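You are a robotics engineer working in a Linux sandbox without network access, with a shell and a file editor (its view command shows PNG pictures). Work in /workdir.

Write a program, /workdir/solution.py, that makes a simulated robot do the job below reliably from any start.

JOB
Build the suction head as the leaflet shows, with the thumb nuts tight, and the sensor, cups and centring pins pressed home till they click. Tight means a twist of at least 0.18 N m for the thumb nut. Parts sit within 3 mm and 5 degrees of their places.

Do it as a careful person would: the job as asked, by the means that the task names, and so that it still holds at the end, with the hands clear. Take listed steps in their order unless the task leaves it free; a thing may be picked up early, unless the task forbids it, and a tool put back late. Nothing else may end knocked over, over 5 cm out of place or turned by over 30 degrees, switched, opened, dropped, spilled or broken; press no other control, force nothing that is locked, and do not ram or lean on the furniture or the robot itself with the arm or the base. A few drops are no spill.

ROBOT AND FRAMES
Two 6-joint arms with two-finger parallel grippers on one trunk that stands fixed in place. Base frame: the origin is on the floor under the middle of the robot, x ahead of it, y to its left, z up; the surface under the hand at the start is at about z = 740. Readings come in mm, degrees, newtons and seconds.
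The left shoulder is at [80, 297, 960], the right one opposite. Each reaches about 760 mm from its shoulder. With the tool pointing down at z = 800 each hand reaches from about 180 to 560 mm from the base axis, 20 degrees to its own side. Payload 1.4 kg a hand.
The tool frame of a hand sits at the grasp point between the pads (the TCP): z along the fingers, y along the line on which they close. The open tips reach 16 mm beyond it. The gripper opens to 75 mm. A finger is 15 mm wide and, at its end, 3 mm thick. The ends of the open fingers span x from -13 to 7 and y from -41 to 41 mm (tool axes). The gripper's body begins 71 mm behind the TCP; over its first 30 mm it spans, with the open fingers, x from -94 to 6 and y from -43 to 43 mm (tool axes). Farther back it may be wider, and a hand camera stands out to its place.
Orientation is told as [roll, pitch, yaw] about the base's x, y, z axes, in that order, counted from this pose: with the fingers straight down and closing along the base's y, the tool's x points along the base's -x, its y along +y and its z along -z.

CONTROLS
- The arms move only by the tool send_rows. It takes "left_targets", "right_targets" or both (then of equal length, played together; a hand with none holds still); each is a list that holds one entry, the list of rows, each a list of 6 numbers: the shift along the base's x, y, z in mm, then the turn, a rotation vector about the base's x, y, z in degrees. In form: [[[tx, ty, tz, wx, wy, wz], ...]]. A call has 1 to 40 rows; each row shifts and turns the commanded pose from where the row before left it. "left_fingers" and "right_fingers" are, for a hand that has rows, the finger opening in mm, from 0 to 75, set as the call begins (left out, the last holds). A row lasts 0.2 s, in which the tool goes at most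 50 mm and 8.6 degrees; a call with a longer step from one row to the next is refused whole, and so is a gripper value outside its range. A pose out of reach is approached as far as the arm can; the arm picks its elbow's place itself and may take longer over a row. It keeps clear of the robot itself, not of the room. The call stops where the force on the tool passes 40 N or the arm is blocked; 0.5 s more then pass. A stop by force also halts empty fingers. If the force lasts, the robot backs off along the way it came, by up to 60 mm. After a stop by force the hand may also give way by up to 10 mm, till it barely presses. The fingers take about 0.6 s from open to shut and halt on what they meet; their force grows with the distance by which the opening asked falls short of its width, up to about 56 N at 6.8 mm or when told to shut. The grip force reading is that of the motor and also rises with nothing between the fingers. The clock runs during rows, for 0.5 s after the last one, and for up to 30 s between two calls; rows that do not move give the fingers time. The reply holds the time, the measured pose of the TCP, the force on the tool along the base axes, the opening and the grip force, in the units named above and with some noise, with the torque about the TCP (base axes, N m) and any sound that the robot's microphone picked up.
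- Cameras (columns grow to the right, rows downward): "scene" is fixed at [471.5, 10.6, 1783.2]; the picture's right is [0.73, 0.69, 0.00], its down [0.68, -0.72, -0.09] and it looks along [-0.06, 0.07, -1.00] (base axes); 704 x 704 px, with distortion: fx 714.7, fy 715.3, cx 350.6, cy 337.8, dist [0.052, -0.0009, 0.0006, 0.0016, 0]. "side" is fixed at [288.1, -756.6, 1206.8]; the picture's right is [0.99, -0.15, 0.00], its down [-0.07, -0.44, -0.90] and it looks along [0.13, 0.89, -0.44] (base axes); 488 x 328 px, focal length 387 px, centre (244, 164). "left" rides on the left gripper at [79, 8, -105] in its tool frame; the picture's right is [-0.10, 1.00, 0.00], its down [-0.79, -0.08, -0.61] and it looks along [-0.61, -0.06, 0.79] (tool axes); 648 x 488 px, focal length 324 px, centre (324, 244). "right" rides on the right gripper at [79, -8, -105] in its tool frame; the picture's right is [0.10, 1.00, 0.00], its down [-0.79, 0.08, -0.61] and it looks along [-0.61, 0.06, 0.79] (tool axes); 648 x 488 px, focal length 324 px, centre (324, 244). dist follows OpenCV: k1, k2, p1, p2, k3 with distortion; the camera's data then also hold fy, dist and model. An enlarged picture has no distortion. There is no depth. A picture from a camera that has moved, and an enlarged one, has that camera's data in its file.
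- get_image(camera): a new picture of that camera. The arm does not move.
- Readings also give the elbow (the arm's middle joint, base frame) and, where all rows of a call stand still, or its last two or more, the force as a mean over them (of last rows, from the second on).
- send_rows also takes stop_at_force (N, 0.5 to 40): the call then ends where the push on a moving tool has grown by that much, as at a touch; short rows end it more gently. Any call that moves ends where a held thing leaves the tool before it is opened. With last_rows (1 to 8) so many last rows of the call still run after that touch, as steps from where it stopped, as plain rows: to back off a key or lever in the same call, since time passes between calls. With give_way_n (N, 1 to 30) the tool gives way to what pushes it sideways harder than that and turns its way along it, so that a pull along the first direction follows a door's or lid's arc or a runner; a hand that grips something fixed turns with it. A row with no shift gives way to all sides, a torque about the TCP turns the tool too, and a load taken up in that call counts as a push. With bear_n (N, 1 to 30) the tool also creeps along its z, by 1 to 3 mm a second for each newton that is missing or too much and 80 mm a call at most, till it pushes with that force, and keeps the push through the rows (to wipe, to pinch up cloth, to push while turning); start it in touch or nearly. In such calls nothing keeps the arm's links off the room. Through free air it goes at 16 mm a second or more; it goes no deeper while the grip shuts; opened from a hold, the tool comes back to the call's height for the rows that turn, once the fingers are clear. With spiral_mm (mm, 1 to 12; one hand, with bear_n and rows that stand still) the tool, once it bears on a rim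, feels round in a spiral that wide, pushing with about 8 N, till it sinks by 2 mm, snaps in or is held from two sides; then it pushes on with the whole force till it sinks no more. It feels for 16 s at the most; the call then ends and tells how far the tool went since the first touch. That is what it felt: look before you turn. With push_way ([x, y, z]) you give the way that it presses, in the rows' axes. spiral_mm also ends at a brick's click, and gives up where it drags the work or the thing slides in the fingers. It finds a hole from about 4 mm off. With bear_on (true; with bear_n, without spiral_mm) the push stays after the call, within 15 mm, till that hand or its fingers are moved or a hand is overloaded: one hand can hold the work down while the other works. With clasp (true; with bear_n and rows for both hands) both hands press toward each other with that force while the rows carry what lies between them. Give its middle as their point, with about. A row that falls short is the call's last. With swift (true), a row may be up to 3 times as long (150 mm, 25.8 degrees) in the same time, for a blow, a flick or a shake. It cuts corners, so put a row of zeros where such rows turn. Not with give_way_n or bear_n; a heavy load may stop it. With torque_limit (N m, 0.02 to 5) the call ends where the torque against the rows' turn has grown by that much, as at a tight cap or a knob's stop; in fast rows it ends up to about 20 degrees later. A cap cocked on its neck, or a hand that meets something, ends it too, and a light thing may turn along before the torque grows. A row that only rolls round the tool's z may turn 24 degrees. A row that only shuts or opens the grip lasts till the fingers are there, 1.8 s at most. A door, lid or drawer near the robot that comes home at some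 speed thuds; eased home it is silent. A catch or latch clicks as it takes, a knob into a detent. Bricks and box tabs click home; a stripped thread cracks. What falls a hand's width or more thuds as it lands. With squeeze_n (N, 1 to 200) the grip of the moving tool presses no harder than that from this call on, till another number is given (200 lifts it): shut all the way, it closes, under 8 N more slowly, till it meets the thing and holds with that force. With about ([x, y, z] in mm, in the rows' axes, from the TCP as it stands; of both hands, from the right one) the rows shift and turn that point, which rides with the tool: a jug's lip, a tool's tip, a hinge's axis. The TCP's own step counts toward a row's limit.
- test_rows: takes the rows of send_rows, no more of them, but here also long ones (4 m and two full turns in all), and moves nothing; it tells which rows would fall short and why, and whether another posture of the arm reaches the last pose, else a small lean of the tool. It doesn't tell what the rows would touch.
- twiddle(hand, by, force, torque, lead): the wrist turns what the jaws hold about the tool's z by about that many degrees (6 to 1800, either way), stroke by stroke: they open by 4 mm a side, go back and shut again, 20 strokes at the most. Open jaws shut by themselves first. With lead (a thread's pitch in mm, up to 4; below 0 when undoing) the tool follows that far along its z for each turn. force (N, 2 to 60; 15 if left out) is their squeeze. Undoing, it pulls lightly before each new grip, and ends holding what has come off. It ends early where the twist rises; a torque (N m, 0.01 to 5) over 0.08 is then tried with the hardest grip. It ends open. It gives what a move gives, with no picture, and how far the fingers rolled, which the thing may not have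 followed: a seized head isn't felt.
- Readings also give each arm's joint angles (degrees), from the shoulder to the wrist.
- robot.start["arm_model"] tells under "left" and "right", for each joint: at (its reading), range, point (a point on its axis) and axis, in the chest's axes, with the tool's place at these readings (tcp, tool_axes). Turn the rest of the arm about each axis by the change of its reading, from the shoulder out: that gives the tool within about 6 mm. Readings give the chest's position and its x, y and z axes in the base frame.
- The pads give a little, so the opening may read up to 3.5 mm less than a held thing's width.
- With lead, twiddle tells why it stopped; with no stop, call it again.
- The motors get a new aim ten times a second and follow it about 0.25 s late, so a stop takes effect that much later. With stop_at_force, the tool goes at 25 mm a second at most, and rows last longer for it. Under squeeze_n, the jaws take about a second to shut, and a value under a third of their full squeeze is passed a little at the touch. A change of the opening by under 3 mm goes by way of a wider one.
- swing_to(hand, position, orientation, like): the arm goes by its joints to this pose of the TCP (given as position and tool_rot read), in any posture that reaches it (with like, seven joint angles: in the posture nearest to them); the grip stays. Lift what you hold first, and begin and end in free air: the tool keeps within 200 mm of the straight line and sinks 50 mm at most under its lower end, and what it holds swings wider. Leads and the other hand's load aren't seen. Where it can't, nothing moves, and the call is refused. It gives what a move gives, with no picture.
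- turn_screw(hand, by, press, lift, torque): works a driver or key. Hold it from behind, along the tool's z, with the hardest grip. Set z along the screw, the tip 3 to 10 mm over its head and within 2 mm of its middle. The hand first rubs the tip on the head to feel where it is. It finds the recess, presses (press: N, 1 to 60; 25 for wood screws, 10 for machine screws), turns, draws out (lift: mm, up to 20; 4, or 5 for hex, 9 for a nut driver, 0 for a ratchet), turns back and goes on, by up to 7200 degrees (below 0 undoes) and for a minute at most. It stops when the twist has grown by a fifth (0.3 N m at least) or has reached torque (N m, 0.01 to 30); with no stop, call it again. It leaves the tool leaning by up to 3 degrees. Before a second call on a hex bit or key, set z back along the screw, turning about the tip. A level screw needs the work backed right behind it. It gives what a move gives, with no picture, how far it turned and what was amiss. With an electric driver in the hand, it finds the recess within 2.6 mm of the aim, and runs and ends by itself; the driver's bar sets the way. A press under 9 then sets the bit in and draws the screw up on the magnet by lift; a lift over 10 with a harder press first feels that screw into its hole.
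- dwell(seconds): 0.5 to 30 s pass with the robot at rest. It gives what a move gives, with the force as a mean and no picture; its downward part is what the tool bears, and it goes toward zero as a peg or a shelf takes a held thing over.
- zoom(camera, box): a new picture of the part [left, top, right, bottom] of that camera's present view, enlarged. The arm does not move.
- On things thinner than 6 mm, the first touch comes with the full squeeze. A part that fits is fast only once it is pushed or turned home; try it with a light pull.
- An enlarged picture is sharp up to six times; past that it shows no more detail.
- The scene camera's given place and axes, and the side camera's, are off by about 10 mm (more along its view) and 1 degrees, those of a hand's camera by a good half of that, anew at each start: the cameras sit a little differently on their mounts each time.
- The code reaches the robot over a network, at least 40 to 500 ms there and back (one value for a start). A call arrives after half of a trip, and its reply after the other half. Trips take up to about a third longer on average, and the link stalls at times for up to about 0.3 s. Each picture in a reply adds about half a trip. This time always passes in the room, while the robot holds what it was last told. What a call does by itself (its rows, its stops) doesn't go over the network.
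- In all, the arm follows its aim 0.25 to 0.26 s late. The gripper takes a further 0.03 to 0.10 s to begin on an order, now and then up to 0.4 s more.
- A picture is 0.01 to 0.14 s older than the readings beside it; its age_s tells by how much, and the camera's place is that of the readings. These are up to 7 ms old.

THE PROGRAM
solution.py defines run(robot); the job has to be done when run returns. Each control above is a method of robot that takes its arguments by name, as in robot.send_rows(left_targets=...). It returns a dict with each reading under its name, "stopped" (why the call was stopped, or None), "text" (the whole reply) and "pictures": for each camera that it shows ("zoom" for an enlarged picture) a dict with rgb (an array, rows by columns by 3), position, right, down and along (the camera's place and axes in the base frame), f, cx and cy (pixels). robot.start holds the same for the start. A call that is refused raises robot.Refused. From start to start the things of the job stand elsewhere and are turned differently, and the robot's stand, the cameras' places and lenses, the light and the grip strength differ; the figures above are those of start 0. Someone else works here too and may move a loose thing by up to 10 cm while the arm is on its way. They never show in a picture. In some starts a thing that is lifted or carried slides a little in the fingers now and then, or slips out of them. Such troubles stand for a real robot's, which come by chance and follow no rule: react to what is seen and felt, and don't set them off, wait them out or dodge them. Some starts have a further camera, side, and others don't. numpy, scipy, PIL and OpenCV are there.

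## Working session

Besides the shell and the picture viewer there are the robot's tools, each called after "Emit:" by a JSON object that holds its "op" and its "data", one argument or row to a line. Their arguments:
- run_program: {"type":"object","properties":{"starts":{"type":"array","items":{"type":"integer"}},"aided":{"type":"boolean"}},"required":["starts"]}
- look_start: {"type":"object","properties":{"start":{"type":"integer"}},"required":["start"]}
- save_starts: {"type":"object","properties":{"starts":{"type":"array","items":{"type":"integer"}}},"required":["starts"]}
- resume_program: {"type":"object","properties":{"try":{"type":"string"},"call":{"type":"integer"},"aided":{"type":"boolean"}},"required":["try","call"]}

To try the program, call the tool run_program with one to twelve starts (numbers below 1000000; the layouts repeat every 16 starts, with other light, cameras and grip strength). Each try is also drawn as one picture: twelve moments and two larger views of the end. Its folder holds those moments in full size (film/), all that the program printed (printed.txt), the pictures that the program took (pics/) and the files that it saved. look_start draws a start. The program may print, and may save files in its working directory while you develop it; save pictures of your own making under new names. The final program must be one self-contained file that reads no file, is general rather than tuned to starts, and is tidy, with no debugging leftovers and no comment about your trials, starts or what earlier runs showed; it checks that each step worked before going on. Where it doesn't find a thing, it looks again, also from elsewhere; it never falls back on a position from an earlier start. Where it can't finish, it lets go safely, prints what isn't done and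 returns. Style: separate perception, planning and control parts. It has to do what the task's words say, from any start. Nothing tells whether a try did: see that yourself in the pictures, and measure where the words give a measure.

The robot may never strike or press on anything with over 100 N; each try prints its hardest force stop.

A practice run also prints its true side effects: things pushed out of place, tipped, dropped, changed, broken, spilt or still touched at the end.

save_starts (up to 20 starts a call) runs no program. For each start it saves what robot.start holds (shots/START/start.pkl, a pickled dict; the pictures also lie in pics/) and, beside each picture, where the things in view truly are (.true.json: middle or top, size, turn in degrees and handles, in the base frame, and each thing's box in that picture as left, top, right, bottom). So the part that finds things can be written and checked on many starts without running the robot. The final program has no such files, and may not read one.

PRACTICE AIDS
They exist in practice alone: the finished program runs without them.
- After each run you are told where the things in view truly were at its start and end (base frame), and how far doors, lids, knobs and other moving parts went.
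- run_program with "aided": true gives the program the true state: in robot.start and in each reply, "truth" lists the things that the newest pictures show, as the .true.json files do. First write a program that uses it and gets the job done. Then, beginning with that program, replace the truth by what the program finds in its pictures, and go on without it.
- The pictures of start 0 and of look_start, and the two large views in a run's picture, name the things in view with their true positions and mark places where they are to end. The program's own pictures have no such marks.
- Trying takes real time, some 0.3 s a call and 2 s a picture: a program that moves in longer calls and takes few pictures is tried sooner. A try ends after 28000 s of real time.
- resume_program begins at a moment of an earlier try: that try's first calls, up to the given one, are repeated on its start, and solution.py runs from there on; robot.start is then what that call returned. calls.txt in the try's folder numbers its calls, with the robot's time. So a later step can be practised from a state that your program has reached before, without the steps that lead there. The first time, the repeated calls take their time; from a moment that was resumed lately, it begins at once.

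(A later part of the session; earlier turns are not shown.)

Emit:
{"op": "run_program", "data": {
  "starts": [145,146,147,148,149,150,151,153,154,155],
  "aided": true
}}

```text
start 145: the program ran to its end; ended at 2008 s after 966 calls; force stops 0; side effects: none; picture: runs/026_start145/film.png
truly, at the start (base frame, mm): suction head frame middle [445.0, 37.0, 785.0], turned -87.0 degrees; vacuum block middle [294.0, -274.0, 766.0], turned -47.0 degrees; spacer sleeve middle [386.0, 410.0, 762.0], turned 53.0 degrees; spacer sleeve middle [397.0, 250.0, 762.0], turned -88.0 degrees; spacer sleeve middle [407.0, 187.0, 762.0], turned 174.0 degrees; spacer sleeve middle [620.0, 52.0, 762.0], turned 68.0 degrees; cup rail middle [325.0, 109.0, 756.0], turned 83.0 degrees; cup rail middle [567.0, 32.0, 756.0], turned -93.0 degrees; tray sensor middle [518.0, -221.0, 793.0], turned 87.0 degrees; thumb nut middle [620.0, 250.0, 748.0], turned -58.0 degrees; thumb nut middle [274.0, 372.0, 748.0], turned 138.0 degrees; thumb nut middle [511.0, 247.0, 748.0], turned 149.0 degrees; thumb nut middle [635.0, 196.0, 748.0], turned -139.0 degrees; suction cup middle [491.0, -160.0, 766.0], turned -66.0 degrees; suction cup middle [474.0, -262.0, 754.0], turned 166.0 degrees; suction cup middle [347.0, -211.0, 766.0], turned 152.0 degrees
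truly, at the end (base frame, mm): suction head frame middle [448.0, 38.0, 785.0], turned -92.0 degrees; vacuum block middle [448.0, 67.0, 774.0], turned 88.0 degrees; spacer sleeve middle [389.0, -60.0, 776.0], turned -26.0 degrees; spacer sleeve middle [500.0, -64.0, 776.0], turned -89.0 degrees; spacer sleeve middle [396.0, 139.0, 776.0], turned 114.0 degrees; spacer sleeve middle [506.0, 137.0, 776.0], turned 111.0 degrees; cup rail middle [393.0, 41.0, 815.0], turned 88.0 degrees; cup rail middle [503.0, 36.0, 815.0], turned -92.0 degrees; tray sensor middle [446.0, 0.0, 795.0], turned 105.0 degrees; thumb nut middle [500.0, -63.0, 823.0], turned -103.0 degrees; thumb nut middle [395.0, 140.0, 823.0], turned 156.0 degrees; thumb nut middle [390.0, -60.0, 823.0], turned -112.0 degrees; thumb nut middle [505.0, 137.0, 823.0], turned -101.0 degrees; suction cup middle [491.0, -160.0, 766.0], turned -66.0 degrees; suction cup middle [474.0, -262.0, 754.0], turned 166.0 degrees; suction cup middle [347.0, -211.0, 766.0], turned 152.0 degrees
TROUBLE 693 Blocked('the arm fell short')
TROUBLE 695 Blocked('the arm fell short')
TROUBLE 697 Blocked('the arm fell short')
TROUBLE 964 Trouble('time')
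cpu 388 calls 966
END 12 of 20, t 2007.5 troubles 4

start 146: the program ran to its end; ended at 1950 s after 934 calls; force stops 0; side effects: none; picture: runs/026_start146/film.png
truly, at the start (base frame, mm): suction head frame middle [479.0, 15.0, 785.0], turned -90.0 degrees; vacuum block middle [598.0, -296.0, 772.0], turned 94.0 degrees; spacer sleeve middle [593.0, 316.0, 762.0], turned -145.0 degrees; spacer sleeve middle [278.0, 180.0, 762.0], turned -135.0 degrees; spacer sleeve middle [384.0, 340.0, 762.0], turned -90.0 degrees; spacer sleeve middle [587.0, 142.0, 762.0], turned 55.0 degrees; cup rail middle [297.0, -48.0, 756.0], turned -84.0 degrees; cup rail middle [594.0, -27.0, 756.0], turned 84.0 degrees; tray sensor middle [551.0, -301.0, 793.0], turned 92.0 degrees; thumb nut middle [492.0, 326.0, 748.0], turned -100.0 degrees; thumb nut middle [267.0, 314.0, 748.0], turned 141.0 degrees; thumb nut middle [542.0, 265.0, 760.0], turned -180.0 degrees; thumb nut middle [266.0, 103.0, 748.0], turned 94.0 degrees; suction cup middle [372.0, -405.0, 754.0], turned -73.0 degrees; suction cup middle [562.0, -367.0, 754.0], turned -21.0 degrees; suction cup middle [486.0, -321.0, 766.0], turned 144.0 degrees
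truly, at the end (base frame, mm): suction head frame middle [480.0, 16.0, 785.0], turned -92.0 degrees; vacuum block middle [481.0, 45.0, 774.0], turned -92.0 degrees; spacer sleeve middle [421.0, -83.0, 776.0], turned 169.0 degrees; spacer sleeve middle [532.0, -85.0, 776.0], turned 160.0 degrees; spacer sleeve middle [428.0, 117.0, 776.0], turned -164.0 degrees; spacer sleeve middle [538.0, 114.0, 776.0], turned 130.0 degrees; cup rail middle [424.0, 18.0, 815.0], turned -92.0 degrees; cup rail middle [535.0, 15.0, 815.0], turned 88.0 degrees; tray sensor middle [478.0, -22.0, 795.0], turned 130.0 degrees; thumb nut middle [538.0, 114.0, 823.0], turned -65.0 degrees; thumb nut middle [531.0, -86.0, 823.0], turned 133.0 degrees; thumb nut middle [428.0, 118.0, 823.0], turned -168.0 degrees; thumb nut middle [421.0, -82.0, 823.0], turned 91.0 degrees; suction cup middle [372.0, -405.0, 754.0], turned -73.0 degrees; suction cup middle [562.0, -367.0, 754.0], turned -21.0 degrees; suction cup middle [486.0, -321.0, 766.0], turned 144.0 degrees
TROUBLE 932 Trouble('time')
cpu 349 calls 934
END 12 of 20, t 1950.0 troubles 1

start 147: the program ran to its end; ended at 2028 s after 940 calls; force stops 0; side effects: none; picture: runs/026_start147/film.png
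truly, at the start (base frame, mm): suction head frame middle [428.0, -78.0, 785.0], turned -91.0 degrees; vacuum block middle [541.0, -245.0, 769.0], turned 57.0 degrees; spacer sleeve middle [635.0, 104.0, 762.0], turned 62.0 degrees; spacer sleeve middle [618.0, -6.0, 762.0], turned -176.0 degrees; spacer sleeve middle [498.0, 259.0, 762.0], turned -155.0 degrees; spacer sleeve middle [650.0, 168.0, 762.0], turned -134.0 degrees; cup rail middle [307.0, -109.0, 756.0], turned -97.0 degrees; cup rail middle [580.0, -75.0, 756.0], turned -90.0 degrees; tray sensor middle [545.0, -360.0, 793.0], turned 90.0 degrees; thumb nut middle [294.0, 84.0, 748.0], turned 1.0 degrees; thumb nut middle [567.0, 97.0, 760.0], turned -146.0 degrees; thumb nut middle [426.0, 227.0, 748.0], turned 91.0 degrees; thumb nut middle [586.0, 264.0, 748.0], turned -98.0 degrees; suction cup middle [284.0, -265.0, 754.0], turned 32.0 degrees; suction cup middle [556.0, -413.0, 754.0], turned 74.0 degrees; suction cup middle [501.0, -411.0, 754.0], turned 89.0 degrees
truly, at the end (base frame, mm): suction head frame middle [429.0, -77.0, 785.0], turned -94.0 degrees; vacuum block middle [431.0, -48.0, 774.0], turned 86.0 degrees; spacer sleeve middle [491.0, 19.0, 776.0], turned 80.0 degrees; spacer sleeve middle [476.0, -180.0, 776.0], turned -160.0 degrees; spacer sleeve middle [381.0, 28.0, 776.0], turned -87.0 degrees; spacer sleeve middle [367.0, -172.0, 776.0], turned -137.0 degrees; cup rail middle [375.0, -72.0, 815.0], turned -94.0 degrees; cup rail middle [484.0, -80.0, 815.0], turned -94.0 degrees; tray sensor middle [426.0, -114.0, 795.0], turned 105.0 degrees; thumb nut middle [477.0, -180.0, 823.0], turned 5.0 degrees; thumb nut middle [491.0, 19.0, 823.0], turned -63.0 degrees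; thumb nut middle [367.0, -172.0, 823.0], turned 147.0 degrees; thumb nut middle [381.0, 27.0, 823.0], turned -88.0 degrees; suction cup middle [284.0, -265.0, 754.0], turned 32.0 degrees; suction cup middle [556.0, -413.0, 754.0], turned 74.0 degrees; suction cup middle [501.0, -411.0, 754.0], turned 89.0 degrees
TROUBLE 938 Trouble('time')
cpu 356 calls 940
END 12 of 20, t 2028.4 troubles 1

start 148: the program ran to its end; ended at 1810 s after 824 calls; force stops 0; side effects: none; picture: runs/026_start148/film.png
truly, at the start (base frame, mm): suction head frame middle [420.0, 158.0, 785.0], turned -97.0 degrees; vacuum block middle [484.0, -13.0, 769.0], turned -31.0 degrees; spacer sleeve middle [469.0, 370.0, 774.0], turned -123.0 degrees; spacer sleeve middle [595.0, 350.0, 762.0], turned 53.0 degrees; spacer sleeve middle [397.0, 470.0, 748.0], turned 0.0 degrees; spacer sleeve middle [506.0, 473.0, 748.0], turned 180.0 degrees; cup rail middle [283.0, 137.0, 756.0], turned -96.0 degrees; cup rail middle [540.0, 140.0, 756.0], turned 92.0 degrees; tray sensor middle [525.0, -124.0, 793.0], turned 95.0 degrees; thumb nut middle [581.0, 437.0, 748.0], turned -84.0 degrees; thumb nut middle [589.0, 129.0, 748.0], turned -7.0 degrees; thumb nut middle [239.0, 474.0, 748.0], turned 64.0 degrees; thumb nut middle [546.0, 484.0, 748.0], turned -75.0 degrees; suction cup middle [215.0, 147.0, 754.0], turned 28.0 degrees; suction cup middle [266.0, -52.0, 754.0], turned -75.0 degrees; suction cup middle [387.0, 6.0, 754.0], turned -158.0 degrees
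truly, at the end (base frame, mm): suction head frame middle [420.0, 160.0, 785.0], turned -100.0 degrees; vacuum block middle [425.0, 188.0, 774.0], turned -100.0 degrees; spacer sleeve middle [493.0, 249.0, 776.0], turned 173.0 degrees; spacer sleeve middle [457.0, 52.0, 776.0], turned 15.0 degrees; spacer sleeve middle [384.0, 269.0, 776.0], turned -85.0 degrees; spacer sleeve middle [348.0, 72.0, 776.0], turned -68.0 degrees; cup rail middle [366.0, 170.0, 815.0], turned -101.0 degrees; cup rail middle [475.0, 151.0, 815.0], turned -100.0 degrees; tray sensor middle [414.0, 123.0, 795.0], turned 125.0 degrees; thumb nut middle [457.0, 52.0, 823.0], turned -90.0 degrees; thumb nut middle [384.0, 269.0, 823.0], turned 104.0 degrees; thumb nut middle [336.0, 461.0, 748.0], turned -39.0 degrees; thumb nut middle [349.0, 72.0, 823.0], turned -42.0 degrees; suction cup middle [215.0, 147.0, 754.0], turned 28.0 degrees; suction cup middle [266.0, -52.0, 754.0], turned -75.0 degrees; suction cup middle [387.0, 6.0, 754.0], turned -158.0 degrees
TROUBLE 339 Blocked('the arm fell short')
TROUBLE 639 Lost('the part has left the fingers')
TROUBLE 798 Lost('the part has left the fingers')
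TROUBLE 820 Lost('the part has left the fingers')
TROUBLE 822 Trouble('time')
cpu 428 calls 824
END 11 of 20, t 1810.3 troubles 5

start 149: the program ran to its end; ended at 1915 s after 865 calls; force stops 1, the hardest at 40 N; side effects: none; picture: runs/026_start149/film.png
truly, at the start (base frame, mm): suction head frame middle [456.0, 63.0, 785.0], turned -92.0 degrees; vacuum block middle [586.0, -290.0, 760.0], turned -140.0 degrees; spacer sleeve middle [632.0, 338.0, 748.0], turned 89.0 degrees; spacer sleeve middle [572.0, 223.0, 762.0], turned -47.0 degrees; spacer sleeve middle [405.0, 299.0, 774.0], turned -151.0 degrees; spacer sleeve middle [505.0, 412.0, 762.0], turned 8.0 degrees; cup rail middle [340.0, 67.0, 756.0], turned -92.0 degrees; cup rail middle [606.0, 78.0, 756.0], turned -94.0 degrees; tray sensor middle [545.0, -210.0, 793.0], turned 90.0 degrees; thumb nut middle [570.0, 396.0, 751.0], turned 6.0 degrees; thumb nut middle [342.0, 452.0, 748.0], turned -66.0 degrees; thumb nut middle [332.0, 284.0, 760.0], turned -145.0 degrees; thumb nut middle [422.0, 430.0, 748.0], turned -157.0 degrees; suction cup middle [525.0, -270.0, 754.0], turned 76.0 degrees; suction cup middle [611.0, -77.0, 754.0], turned -115.0 degrees; suction cup middle [291.0, -106.0, 754.0], turned -98.0 degrees
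truly, at the end (base frame, mm): suction head frame middle [458.0, 63.0, 785.0], turned -94.0 degrees; vacuum block middle [460.0, 92.0, 774.0], turned -94.0 degrees; spacer sleeve middle [505.0, -41.0, 776.0], turned 148.0 degrees; spacer sleeve middle [520.0, 159.0, 776.0], turned -89.0 degrees; spacer sleeve middle [395.0, -32.0, 776.0], turned -173.0 degrees; spacer sleeve middle [410.0, 167.0, 776.0], turned -46.0 degrees; cup rail middle [513.0, 59.0, 815.0], turned -94.0 degrees; cup rail middle [403.0, 68.0, 815.0], turned -94.0 degrees; tray sensor middle [455.0, 25.0, 795.0], turned 120.0 degrees; thumb nut middle [395.0, -32.0, 823.0], turned -61.0 degrees; thumb nut middle [410.0, 167.0, 823.0], turned 160.0 degrees; thumb nut middle [505.0, -40.0, 823.0], turned -122.0 degrees; thumb nut middle [422.0, 430.0, 748.0], turned -157.0 degrees; suction cup middle [525.0, -270.0, 754.0], turned 76.0 degrees; suction cup middle [611.0, -77.0, 754.0], turned -115.0 degrees; suction cup middle [291.0, -106.0, 754.0], turned -98.0 degrees
TROUBLE 122 Astray('the spacer sleeve is not where it was')
TROUBLE 144 Blocked('stopped in row 8 (left hand): the force on the tool passed its limit at 40 N (the readings are from a
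TROUBLE 682 Lost('the part has left the fingers')
TROUBLE 863 Trouble('time')
cpu 487 calls 865
END 11 of 20, t 1915.4 troubles 4

start 150: the program ran to its end; ended at 1870 s after 848 calls; force stops 0; side effects: none; picture: runs/026_start150/film.png
truly, at the start (base frame, mm): suction head frame middle [507.0, 4.0, 785.0], turned -89.0 degrees; vacuum block middle [682.0, -233.0, 760.0], turned -103.0 degrees; spacer sleeve middle [644.0, 194.0, 774.0], turned 178.0 degrees; spacer sleeve middle [622.0, 146.0, 762.0], turned -168.0 degrees; spacer sleeve middle [336.0, 247.0, 762.0], turned -137.0 degrees; spacer sleeve middle [389.0, 310.0, 762.0], turned 92.0 degrees; cup rail middle [360.0, 11.0, 756.0], turned -84.0 degrees; cup rail middle [631.0, -66.0, 756.0], turned -93.0 degrees; tray sensor middle [576.0, -335.0, 793.0], turned 89.0 degrees; thumb nut middle [407.0, 240.0, 760.0], turned 35.0 degrees; thumb nut middle [339.0, 194.0, 748.0], turned -123.0 degrees; thumb nut middle [560.0, 321.0, 748.0], turned -70.0 degrees; thumb nut middle [620.0, 267.0, 760.0], turned 156.0 degrees; suction cup middle [355.0, -339.0, 766.0], turned -151.0 degrees; suction cup middle [468.0, -180.0, 754.0], turned 151.0 degrees; suction cup middle [518.0, -306.0, 766.0], turned 90.0 degrees
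truly, at the end (base frame, mm): suction head frame middle [502.0, 4.0, 785.0], turned -91.0 degrees; vacuum block middle [503.0, 33.0, 774.0], turned -91.0 degrees; spacer sleeve middle [446.0, -95.0, 776.0], turned 170.0 degrees; spacer sleeve middle [558.0, 103.0, 776.0], turned 165.0 degrees; spacer sleeve middle [555.0, -96.0, 776.0], turned -177.0 degrees; spacer sleeve middle [449.0, 105.0, 776.0], turned 54.0 degrees; cup rail middle [448.0, 5.0, 815.0], turned -91.0 degrees; cup rail middle [557.0, 4.0, 815.0], turned -91.0 degrees; tray sensor middle [502.0, -34.0, 795.0], turned 132.0 degrees; thumb nut middle [555.0, -97.0, 823.0], turned 37.0 degrees; thumb nut middle [339.0, 194.0, 748.0], turned -123.0 degrees; thumb nut middle [445.0, -95.0, 823.0], turned -58.0 degrees; thumb nut middle [559.0, 103.0, 823.0], turned 124.0 degrees; suction cup middle [355.0, -339.0, 766.0], turned -151.0 degrees; suction cup middle [468.0, -180.0, 754.0], turned 151.0 degrees; suction cup middle [518.0, -306.0, 766.0], turned 90.0 degrees
TROUBLE 340 Astray('the fingers did not get the thumb nut')
TROUBLE 846 Trouble('time')
cpu 354 calls 848
END 11 of 20, t 1869.7 troubles 2

start 151: the program ran to its end; ended at 1846 s after 909 calls; force stops 0; side effects: none; picture: runs/026_start151/film.png
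truly, at the start (base frame, mm): suction head frame middle [500.0, -75.0, 785.0], turned -90.0 degrees; vacuum block middle [418.0, -237.0, 768.0], turned 131.0 degrees; spacer sleeve middle [418.0, 92.0, 762.0], turned 46.0 degrees; spacer sleeve middle [659.0, 112.0, 762.0], turned 99.0 degrees; spacer sleeve middle [454.0, 313.0, 748.0], turned 171.0 degrees; spacer sleeve middle [314.0, 222.0, 762.0], turned 164.0 degrees; cup rail middle [371.0, -17.0, 756.0], turned -89.0 degrees; cup rail middle [665.0, -57.0, 756.0], turned 95.0 degrees; tray sensor middle [595.0, -360.0, 793.0], turned 90.0 degrees; thumb nut middle [322.0, 89.0, 748.0], turned 156.0 degrees; thumb nut middle [528.0, 128.0, 748.0], turned -24.0 degrees; thumb nut middle [586.0, 81.0, 748.0], turned -144.0 degrees; thumb nut middle [695.0, 248.0, 751.0], turned 33.0 degrees; suction cup middle [363.0, -445.0, 754.0], turned -136.0 degrees; suction cup middle [573.0, -237.0, 754.0], turned -159.0 degrees; suction cup middle [348.0, -336.0, 755.0], turned -135.0 degrees
truly, at the end (base frame, mm): suction head frame middle [500.0, -74.0, 785.0], turned -90.0 degrees; vacuum block middle [500.0, -46.0, 774.0], turned 90.0 degrees; spacer sleeve middle [555.0, 25.0, 776.0], turned 40.0 degrees; spacer sleeve middle [443.0, -174.0, 776.0], turned 47.0 degrees; spacer sleeve middle [446.0, 26.0, 776.0], turned 157.0 degrees; spacer sleeve middle [554.0, -174.0, 776.0], turned 131.0 degrees; cup rail middle [554.0, -74.0, 815.0], turned -91.0 degrees; cup rail middle [445.0, -73.0, 815.0], turned 89.0 degrees; tray sensor middle [499.0, -112.0, 795.0], turned 120.0 degrees; thumb nut middle [322.0, 89.0, 748.0], turned 156.0 degrees; thumb nut middle [554.0, -175.0, 823.0], turned 44.0 degrees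; thumb nut middle [555.0, 25.0, 823.0], turned -111.0 degrees; thumb nut middle [445.0, 26.0, 823.0], turned 65.0 degrees; suction cup middle [363.0, -445.0, 754.0], turned -136.0 degrees; suction cup middle [573.0, -237.0, 754.0], turned -159.0 degrees; suction cup middle [348.0, -336.0, 755.0], turned -135.0 degrees
TROUBLE 611 Astray('the thumb nut is not where it was')
TROUBLE 907 Trouble('time')
cpu 359 calls 909
END 11 of 20, t 1845.7 troubles 2

start 153: the program ran to its end; ended at 1940 s after 927 calls; force stops 0; side effects: none; picture: runs/026_start153/film.png
truly, at the start (base frame, mm): suction head frame middle [470.0, 125.0, 785.0], turned -93.0 degrees; vacuum block middle [313.0, -65.0, 772.0], turned 50.0 degrees; spacer sleeve middle [321.0, 482.0, 762.0], turned 112.0 degrees; spacer sleeve middle [278.0, 418.0, 762.0], turned 3.0 degrees; spacer sleeve middle [487.0, 316.0, 774.0], turned 143.0 degrees; spacer sleeve middle [576.0, 401.0, 774.0], turned 130.0 degrees; cup rail middle [287.0, 129.0, 756.0], turned 97.0 degrees; cup rail middle [580.0, 154.0, 756.0], turned -89.0 degrees; tray sensor middle [545.0, -160.0, 793.0], turned 90.0 degrees; thumb nut middle [511.0, 453.0, 748.0], turned -153.0 degrees; thumb nut middle [623.0, 418.0, 748.0], turned 104.0 degrees; thumb nut middle [369.0, 499.0, 748.0], turned -158.0 degrees; thumb nut middle [354.0, 151.0, 748.0], turned 177.0 degrees; suction cup middle [604.0, -167.0, 754.0], turned -36.0 degrees; suction cup middle [524.0, -234.0, 754.0], turned -156.0 degrees; suction cup middle [338.0, -205.0, 754.0], turned 8.0 degrees
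truly, at the end (base frame, mm): suction head frame middle [470.0, 125.0, 785.0], turned -96.0 degrees; vacuum block middle [473.0, 153.0, 774.0], turned 84.0 degrees; spacer sleeve middle [535.0, 219.0, 776.0], turned 25.0 degrees; spacer sleeve middle [405.0, 31.0, 776.0], turned -103.0 degrees; spacer sleeve middle [424.0, 230.0, 776.0], turned 146.0 degrees; spacer sleeve middle [515.0, 20.0, 776.0], turned 40.0 degrees; cup rail middle [415.0, 131.0, 815.0], turned 84.0 degrees; cup rail middle [524.0, 120.0, 815.0], turned -96.0 degrees; tray sensor middle [466.0, 87.0, 795.0], turned 106.0 degrees; thumb nut middle [425.0, 230.0, 823.0], turned 134.0 degrees; thumb nut middle [405.0, 31.0, 823.0], turned 86.0 degrees; thumb nut middle [534.0, 219.0, 823.0], turned 179.0 degrees; thumb nut middle [515.0, 20.0, 823.0], turned -159.0 degrees; suction cup middle [604.0, -167.0, 754.0], turned -36.0 degrees; suction cup middle [524.0, -234.0, 754.0], turned -156.0 degrees; suction cup middle [338.0, -205.0, 754.0], turned 8.0 degrees
  trouble at the seat Lost('the part has left the fingers')
TROUBLE 925 Trouble('time')
cpu 350 calls 927
END 12 of 20, t 1939.7 troubles 1

start 154: the program ran to its end; ended at 1817 s after 882 calls; force stops 0; side effects: none; picture: runs/026_start154/film.png
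truly, at the start (base frame, mm): suction head frame middle [447.0, 79.0, 785.0], turned -95.0 degrees; vacuum block middle [541.0, -114.0, 772.0], turned -172.0 degrees; spacer sleeve middle [450.0, 435.0, 762.0], turned 2.0 degrees; spacer sleeve middle [279.0, 151.0, 762.0], turned 64.0 degrees; spacer sleeve middle [571.0, 349.0, 774.0], turned 46.0 degrees; spacer sleeve middle [626.0, 294.0, 762.0], turned 45.0 degrees; cup rail middle [330.0, 94.0, 756.0], turned -88.0 degrees; cup rail middle [569.0, 43.0, 756.0], turned -85.0 degrees; tray sensor middle [545.0, -210.0, 793.0], turned 90.0 degrees; thumb nut middle [264.0, 55.0, 748.0], turned -87.0 degrees; thumb nut middle [563.0, 411.0, 748.0], turned 144.0 degrees; thumb nut middle [351.0, 290.0, 760.0], turned 40.0 degrees; thumb nut middle [534.0, 244.0, 748.0], turned -128.0 degrees; suction cup middle [378.0, -279.0, 754.0], turned -112.0 degrees; suction cup middle [635.0, -107.0, 754.0], turned 116.0 degrees; suction cup middle [518.0, -271.0, 754.0], turned -109.0 degrees
truly, at the end (base frame, mm): suction head frame middle [447.0, 81.0, 785.0], turned -98.0 degrees; vacuum block middle [451.0, 109.0, 774.0], turned -98.0 degrees; spacer sleeve middle [380.0, -12.0, 776.0], turned -58.0 degrees; spacer sleeve middle [405.0, 187.0, 776.0], turned -12.0 degrees; spacer sleeve middle [488.0, -25.0, 776.0], turned 18.0 degrees; spacer sleeve middle [515.0, 172.0, 776.0], turned -12.0 degrees; cup rail middle [502.0, 74.0, 815.0], turned -98.0 degrees; cup rail middle [393.0, 88.0, 815.0], turned -98.0 degrees; tray sensor middle [442.0, 43.0, 795.0], turned 118.0 degrees; thumb nut middle [488.0, -26.0, 823.0], turned -84.0 degrees; thumb nut middle [379.0, -11.0, 823.0], turned 75.0 degrees;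 thumb nut middle [514.0, 172.0, 823.0], turned 108.0 degrees; thumb nut middle [405.0, 187.0, 823.0], turned -165.0 degrees; suction cup middle [378.0, -279.0, 754.0], turned -112.0 degrees; suction cup middle [635.0, -107.0, 754.0], turned 116.0 degrees; suction cup middle [518.0, -271.0, 754.0], turned -109.0 degrees
TROUBLE 880 Trouble('time')
cpu 324 calls 882
END 12 of 20, t 1816.6 troubles 1

start 155: the program ran to its end; ended at 1933 s after 834 calls; force stops 0; side effects: none; picture: runs/026_start155/film.png
truly, at the start (base frame, mm): suction head frame middle [522.0, 46.0, 785.0], turned -90.0 degrees; vacuum block middle [416.0, -311.0, 766.0], turned 173.0 degrees; spacer sleeve middle [596.0, 365.0, 748.0], turned -14.0 degrees; spacer sleeve middle [343.0, 322.0, 762.0], turned 143.0 degrees; spacer sleeve middle [457.0, 335.0, 774.0], turned -4.0 degrees; spacer sleeve middle [647.0, 366.0, 762.0], turned 129.0 degrees; cup rail middle [372.0, 29.0, 756.0], turned -92.0 degrees; cup rail middle [659.0, 26.0, 756.0], turned -103.0 degrees; tray sensor middle [595.0, -260.0, 793.0], turned 90.0 degrees; thumb nut middle [498.0, 178.0, 755.0], turned -161.0 degrees; thumb nut middle [319.0, 273.0, 748.0], turned 118.0 degrees; thumb nut middle [448.0, 177.0, 755.0], turned -85.0 degrees; thumb nut middle [670.0, 290.0, 748.0], turned -129.0 degrees; suction cup middle [467.0, -186.0, 766.0], turned -136.0 degrees; suction cup middle [557.0, -281.0, 766.0], turned 17.0 degrees; suction cup middle [675.0, -118.0, 754.0], turned -97.0 degrees
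truly, at the end (base frame, mm): suction head frame middle [522.0, 44.0, 785.0], turned -91.0 degrees; vacuum block middle [523.0, 72.0, 774.0], turned -91.0 degrees; spacer sleeve middle [575.0, -56.0, 776.0], turned 15.0 degrees; spacer sleeve middle [470.0, 145.0, 776.0], turned 137.0 degrees; spacer sleeve middle [579.0, 143.0, 776.0], turned -22.0 degrees; spacer sleeve middle [465.0, -54.0, 776.0], turned 99.0 degrees; cup rail middle [578.0, 42.0, 815.0], turned -91.0 degrees; cup rail middle [468.0, 45.0, 815.0], turned 89.0 degrees; tray sensor middle [521.0, 6.0, 795.0], turned 133.0 degrees; thumb nut middle [575.0, -57.0, 823.0], turned -55.0 degrees; thumb nut middle [319.0, 273.0, 748.0], turned 118.0 degrees; thumb nut middle [465.0, -54.0, 823.0], turned -158.0 degrees; thumb nut middle [670.0, 290.0, 748.0], turned -129.0 degrees; suction cup middle [467.0, -186.0, 766.0], turned -136.0 degrees; suction cup middle [557.0, -281.0, 766.0], turned 17.0 degrees; suction cup middle [675.0, -118.0, 754.0], turned -97.0 degrees
TROUBLE 439 Lost('the part has left the fingers')
TROUBLE 832 Trouble('time')
cpu 400 calls 834
END 10 of 20, t 1932.6 troubles 2
```

```bash
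cd /workdir && for s in 145 146 147 148 149 150 151 153 154 155; do echo "== $s"; grep -E "^X |^ tighten" runs/026_start$s/log.txt | cut -c1-330; done
```

```text
== 145
 tighten [0.29, 0.26, 0.32, 0.46, 0.46] 15.6 snap
X new (-2, -87) (-15, -89) 0.45949572457465604
X cal [(9, 10, 0.04), (12, 10, 0.1), (15, 8, 0.12), (18, 5, 0.1), (21, 2, 0.17), (24, 0, 0.26), (27, -3, 0.19), (30, -5, 0.28), (33, -7, 0.31), (36, -9, 0.37), (39, -11, 0.54)]
 tighten [0.38, 0.4] 6.7 snap
X new (-13, -87) (-20, -87) 0.4043876275478845
X cal [(9, 6, 0.08), (12, 4, 0.08), (15, 2, 0.1), (18, -1, 0.13), (21, -2, 0.15), (24, -4, 0.11), (27, -6, 0.18), (30, -9, 0.22), (33, -11, 0.23), (36, -14, 0.3), (39, -16, 0.38), (42, -18, 0.43), (45, -21, 0.5)]
 tighten [-0.0, 0.06, 0.22, 0.33, 0.36, 0.34, 0.47, 0.46] 23.7 
X new (-2, -87) (-12, -88) 0.46585188634891045
X cal [(9, 11, 0.11), (12, 8, 0.12), (15, 6, 0.16), (18, 3, 0.23), (21, 0, 0.17), (24, -3, 0.28), (27, -5, 0.38), (30, -8, 0.34), (33, -10, 0.49)]
 tighten [0.07, 0.05, 0.01, 0.04, 0.06, 0.0, 0.02, 0.04] 26.8 
X new (-3, -88) (-29, -88) None
 tighten [0.25, 0.24, 0.34, 0.39, 0.4] 15.1 
X new (-103, -88) (-114, -90) 0.39625573426449895
X cal [(9, -91, 0.09), (12, -94, 0.13), (15, -96, 0.07), (18, -99, 0.18), (21, -101, 0.14), (24, -104, 0.21), (27, -107, 0.26), (30, -108, 0.26), (33, -110, 0.36), (36, -112, 0.47)]
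== 146
 tighten [0.53, 0.26, 0.1, 0.02, 0.21, 0.33, 0.44] 21.9 
X new (-128, -90) (-135, -90) 0.5341734878992658
X cal [(9, -126, 0.25), (12, -129, 0.29), (15, -132, 0.35), (18, -134, 0.39), (21, -136, 0.51)]
 tighten [0.27, 0.25, 0.4, 0.54] 13.2 
X new (37, -90) (24, -90) 0.5378340465765812
X cal [(9, 50, 0.11), (12, 47, 0.06), (15, 45, 0.1), (18, 42, 0.16), (21, 42, 0.09), (24, 42, 0.09), (27, 40, 0.18), (30, 38, 0.31), (33, 35, 0.25), (36, 33, 0.34), (39, 31, 0.36), (42, 29, 0.44), (45, 27, 0.5)]
 tighten [0.28, 0.4, 0.46] 9.3 
X new (-69, -90) (-77, -91) 0.4582951411518544
X cal [(9, -47, 0.08), (12, -49, 0.1), (15, -52, 0.09), (18, -55, 0.1), (21, -57, 0.09), (24, -60, 0.11), (27, -63, 0.18), (30, -65, 0.21), (33, -68, 0.25), (36, -70, 0.26), (39, -73, 0.37), (42, -74, 0.44), (45, -76, 0.5)]
 tighten [0.06, 0.08, 0.05, 0.09, 0.09, 0.07, 0.07, 0.07] 26.3 
X new (-46, -91) (-72, -91) None
 tighten [0.34, 0.37, 0.34, 0.31, 0.24, 0.15, 0.13, 0.3] 24.3 
X new (-170, -91) (-177, -91) 0.36663507848487664
X cal [(9, -156, 0.15), (12, -159, 0.13), (15, -163, 0.14), (18, -165, 0.17), (21, -168, 0.33), (24, -170, 0.25), (27, -173, 0.46), (30, -175, 0.45), (33, -177, 0.49)]
== 147
 tighten [0.05, 0.07, 0.1, 0.1, 0.13, 0.15, 0.18, 0.2] 25.5 
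X new (-84, -91) (-108, -91) None
 tighten [0.28, 0.36, 0.4] 9.8 
X new (-109, -91) (-118, -91) 0.39832767010671094
X cal [(9, -93, 0.1), (12, -95, 0.14), (15, -98, 0.11), (18, -101, 0.15), (21, -103, 0.17), (24, -103, 0.1), (27, -103, 0.11), (30, -104, 0.22), (33, -106, 0.21), (36, -109, 0.26), (39, -111, 0.25), (42, -113, 0.29), (45, -115, 0.36), (48, -118, 0.44), (51, -120, 0.51)]
 tighten [0.27, 0.41, 0.34, 0.33, 0.34, 0.27, 0.22, 0.16] 25.9 
X new (41, -91) (31, -91) 0.4085406969521584
X cal [(9, 51, 0.14), (12, 48, 0.2), (15, 45, 0.18), (18, 43, 0.23), (21, 40, 0.31), (24, 38, 0.24), (27, 35, 0.35), (30, 33, 0.45), (33, 31, 0.5)]
 tighten [0.24, 0.29, 0.27, 0.26, 0.15, 0.19, 0.13, 0.0] 27.0 
X new (18, -93) (11, -93) None
 tighten [0.37, 0.39] 6.7 
X new (10, -92) (6, -93) 0.3921591968696221
X cal [(9, 28, 0.1), (12, 26, 0.14), (15, 23, 0.16), (18, 20, 0.19), (21, 18, 0.24), (24, 15, 0.22), (27, 13, 0.27), (30, 10, 0.39), (33, 8, 0.45), (36, 6, 0.46)]
 tighten [0.04, 0.02, 0.05, 0.04, 0.02, 0.1, 0.1, 0.06] 26.5 
X new (86, -93) (61, -93) None
 tighten [-0.0, 0.05, 0.06, 0.09, 0.05, 0.06, 0.05, 0.09] 27.1 
X new (-153, -93) (-179, -94) None
 tighten [0.35, 0.34, 0.49, 0.52] 12.0 
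X new (108, -94) (97, -94) 0.5176038746683823
X cal [(9, 121, 0.14), (12, 119, 0.13), (15, 116, 0.11), (18, 114, 0.23), (21, 111, 0.19), (24, 110, 0.22), (27, 110, 0.14), (30, 110, 0.04), (33, 110, 0.19), (36, 109, 0.23), (39, 107, 0.31), (42, 104, 0.34), (45, 102, 0.43), (48, 99, 0.49)]
== 148
 tighten [0.01, 0.25, 0.28, 0.36, 0.41, 0.44] 18.5 
X new (-148, -98) (-155, -99) 0.44085209621382326
X cal [(9, -131, 0.09), (12, -133, 0.14), (15, -136, 0.12), (18, -139, 0.14), (21, -142, 0.17), (24, -144, 0.16), (27, -147, 0.31), (30, -149, 0.33), (33, -152, 0.37), (36, -154, 0.44), (39, -156, 0.46)]
 tighten [0.25, 0.27, 0.31, 0.17, 0.23, 0.28, 0.35, 0.39] 24.2 
X new (22, -100) (13, -100) 0.38948373283255283
X cal [(9, 25, 0.18), (12, 23, 0.24), (15, 19, 0.24), (18, 17, 0.3), (21, 14, 0.33), (24, 12, 0.45), (27, 10, 0.52)]
 tighten [0.35, 0.36, 0.39] 9.2 
X new (67, -100) (58, -100) 0.39198935025733656
X cal [(9, 88, 0.07), (12, 86, 0.1), (15, 83, 0.05), (18, 81, 0.11), (21, 78, 0.14), (24, 75, 0.12), (27, 73, 0.16), (30, 70, 0.24), (33, 67, 0.22), (36, 65, 0.32), (39, 63, 0.4), (42, 61, 0.4), (45, 58, 0.49)]
== 149
 tighten [0.02, 0.24, 0.33, 0.27, 0.39, 0.44] 18.2 
X new (-19, -92) (-29, -92) 0.4366018847692317
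X cal [(9, -3, 0.07), (12, -6, 0.1), (15, -9, 0.16), (18, -11, 0.14), (21, -14, 0.16), (24, -17, 0.2), (27, -19, 0.19), (30, -22, 0.28), (33, -25, 0.38), (36, -27, 0.43), (39, -28, 0.47)]
 tighten [0.32, 0.4, 0.46] 9.0 
X new (41, -92) (32, -92) 0.4625150953412493
X cal [(9, 60, 0.09), (12, 57, 0.11), (15, 55, 0.09), (18, 52, 0.16), (21, 49, 0.14), (24, 47, 0.16), (27, 44, 0.28), (30, 42, 0.23), (33, 40, 0.33), (36, 38, 0.35), (39, 35, 0.41), (42, 32, 0.48)]
 tighten [0.09, 0.07, 0.04, 0.03, 0.09, -0.0, 0.03, 0.06] 26.3 
X new (134, -92) (109, -92) None
 tighten [0.24, 0.25, 0.26, 0.4, 0.26, 0.18, 0.1, 0.29] 24.6 
X new (-93, -92) (-100, -93) 0.4036473542434281
X cal [(9, -87, 0.14), (12, -90, 0.27), (15, -92, 0.23), (18, -95, 0.26), (21, -98, 0.27), (24, -100, 0.35), (27, -102, 0.32), (30, -104, 0.43), (33, -106, 0.59)]
== 150
 tighten [0.35, 0.38, 0.42] 10.3 
X new (-136, -90) (-145, -90) 0.4238037861596831
X cal [(9, -128, 0.21), (12, -131, 0.22), (15, -134, 0.26), (18, -137, 0.34), (21, -140, 0.4), (24, -142, 0.46), (27, -145, 0.51)]
 tighten [0.37, 0.35, 0.48] 9.0 
X new (41, -90) (32, -90) 0.4753623966250516
X cal [(9, 49, 0.11), (12, 47, 0.21), (15, 44, 0.26), (18, 42, 0.26), (21, 39, 0.28), (24, 37, 0.3), (27, 34, 0.44), (30, 33, 0.48)]
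 tighten [0.22, 0.38, 0.33, 0.36] 12.4 
X new (142, -91) (135, -91) 0.38166117302718766
X cal [(9, 160, 0.07), (12, 157, 0.13), (15, 155, 0.14), (18, 153, 0.14), (21, 149, 0.19), (24, 146, 0.21), (27, 144, 0.23), (30, 141, 0.31), (33, 139, 0.36), (36, 137, 0.43), (39, 135, 0.44), (42, 134, 0.19), (45, 132, 0.19), (48, 130, 0.3), (51, 128, 0.23)]
== 151
 tighten [0.01, 0.21, 0.26, 0.3, 0.4, 0.4] 18.5 
X new (-12, -90) (-21, -90) 0.4012688653105655
X cal [(9, 4, 0.14), (12, 2, 0.09), (15, -1, 0.15), (18, -4, 0.19), (21, -7, 0.19), (24, -10, 0.24), (27, -12, 0.28), (30, -15, 0.35), (33, -18, 0.42), (36, -20, 0.43), (39, -21, 0.48)]
 tighten [0.3, 0.35, 0.31, 0.19, 0.03, 0.17, 0.31, 0.44] 24.5 
X new (167, -90) (158, -90) 0.4359924708262126
X cal [(9, 170, 0.16), (12, 167, 0.22), (15, 165, 0.26), (18, 162, 0.3), (21, 160, 0.38), (24, 158, 0.43), (27, 155, 0.48)]
 tighten [0.28, 0.26, 0.39, 0.52] 12.7 
X new (141, -90) (132, -91) 0.5193058148453972
X cal [(9, 156, 0.09), (12, 153, 0.15), (15, 151, 0.15), (18, 148, 0.12), (21, 145, 0.22), (24, 143, 0.2), (27, 140, 0.22), (30, 137, 0.32), (33, 136, 0.35), (36, 135, 0.3), (39, 135, 0.2), (42, 135, 0.21), (45, 135, 0.04), (48, 135, 0.16), (51, 134, 0.3)]
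== 153
 tighten [0.25, 0.29, 0.45, 0.49] 12.9 
X new (-56, -93) (-68, -93) 0.4925136334129995
X cal [(9, -44, 0.18), (12, -46, 0.16), (15, -48, 0.12), (18, -49, 0.16), (21, -49, 0.04), (24, -50, 0.14), (27, -52, 0.21), (30, -54, 0.25), (33, -57, 0.21), (36, -59, 0.21), (39, -61, 0.37), (42, -64, 0.5)]
 tighten [0.06, 0.1, 0.04, 0.06, 0.07, 0.05, 0.05, 0.04] 26.8 
X new (-9, -92) (-36, -92) None
 tighten [0.31, 0.35, 0.46, 0.46] 11.7 
X new (-119, -92) (-128, -93) 0.4616231481329038
X cal [(9, -113, 0.15), (12, -114, 0.25), (15, -117, 0.2), (18, -119, 0.32), (21, -122, 0.3), (24, -124, 0.44), (27, -126, 0.41), (30, -129, 0.45), (33, -130, 0.53)]
 tighten [0.4, 0.44] 6.5 
X new (-170, -95) (-176, -95) 0.4359909109610376
X cal [(9, -151, 0.02), (12, -154, 0.06), (15, -156, 0.12), (18, -159, 0.1), (21, -162, 0.17), (24, -162, 0.06), (27, -162, -0.02), (30, -162, 0.16), (33, -164, 0.24), (36, -167, 0.25), (39, -169, 0.24), (42, -172, 0.39), (45, -174, 0.46), (48, -176, 0.43), (51, -178, 0.53)]
 tighten [0.29, 0.36, 0.45] 9.6 
X new (-75, -96) (-84, -96) 0.4524898367284911
X cal [(9, -64, 0.06), (12, -66, 0.1), (15, -69, 0.12), (18, -72, 0.17), (21, -74, 0.21), (24, -77, 0.25), (27, -80, 0.4), (30, -82, 0.42), (33, -85, 0.47)]
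== 154
 tighten [0.35, 0.33, 0.39, 0.37] 12.3 
X new (21, -96) (12, -96) 0.3902219864234992
X cal [(9, 27, 0.18), (12, 24, 0.14), (15, 22, 0.28), (18, 19, 0.25), (21, 16, 0.32), (24, 14, 0.48)]
 tighten [0.35, 0.4, 0.44] 8.8 
X new (-178, -97) (173, -97) 0.4431264568054413
X cal [(9, -162, 0.06), (12, -165, 0.12), (15, -168, 0.16), (18, -171, 0.18), (21, -173, 0.17), (24, -175, 0.25), (27, -178, 0.3), (30, -180, 0.3), (33, 178, 0.35), (36, 176, 0.38), (39, 176, 0.28), (42, 176, 0.23), (45, 175, 0.27), (48, 175, 0.41), (51, 173, 0.45)]
 tighten [0.43, 0.49] 6.5 
X new (-148, -97) (-154, -97) 0.48667314060246397
X cal [(9, -129, 0.12), (12, -132, 0.13), (15, -135, 0.11), (18, -137, 0.07), (21, -140, 0.19), (24, -143, 0.24), (27, -145, 0.26), (30, -146, 0.16), (33, -146, -0.03), (36, -146, 0.19), (39, -148, 0.33), (42, -150, 0.34), (45, -152, 0.42), (48, -154, 0.49)]
 tighten [0.32, 0.38, 0.45] 9.7 
X new (-63, -97) (-69, -97) 0.44846926896073663
X cal [(9, -45, 0.08), (12, -48, 0.09), (15, -50, 0.09), (18, -53, 0.13), (21, -56, 0.18), (24, -58, 0.21), (27, -61, 0.22), (30, -64, 0.3), (33, -65, 0.29), (36, -67, 0.52)]
== 155
 tighten [0.25, 0.34, 0.42, 0.45] 12.5 
X new (51, -91) (38, -91) 0.4520542615678282
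X cal [(9, 64, 0.09), (12, 61, 0.1), (15, 58, 0.15), (18, 55, 0.19), (21, 53, 0.22), (24, 50, 0.27), (27, 47, 0.23), (30, 45, 0.33), (33, 43, 0.3), (36, 43, 0.36), (39, 42, 0.37), (42, 40, 0.13), (45, 40, 0.09), (48, 39, 0.13), (51, 36, 0.14)]
 tighten [0.45, 0.48] 6.7 
X new (-63, -91) (-69, -91) 0.47802183173574986
X cal [(9, -43, 0.08), (12, -46, 0.15), (15, -49, 0.11), (18, -52, 0.13), (21, -54, 0.17), (24, -57, 0.17), (27, -59, 0.24), (30, -59, 0.16), (33, -59, -0.0), (36, -59, 0.1), (39, -60, 0.2), (42, -62, 0.34), (45, -64, 0.36), (48, -66, 0.48)]
```

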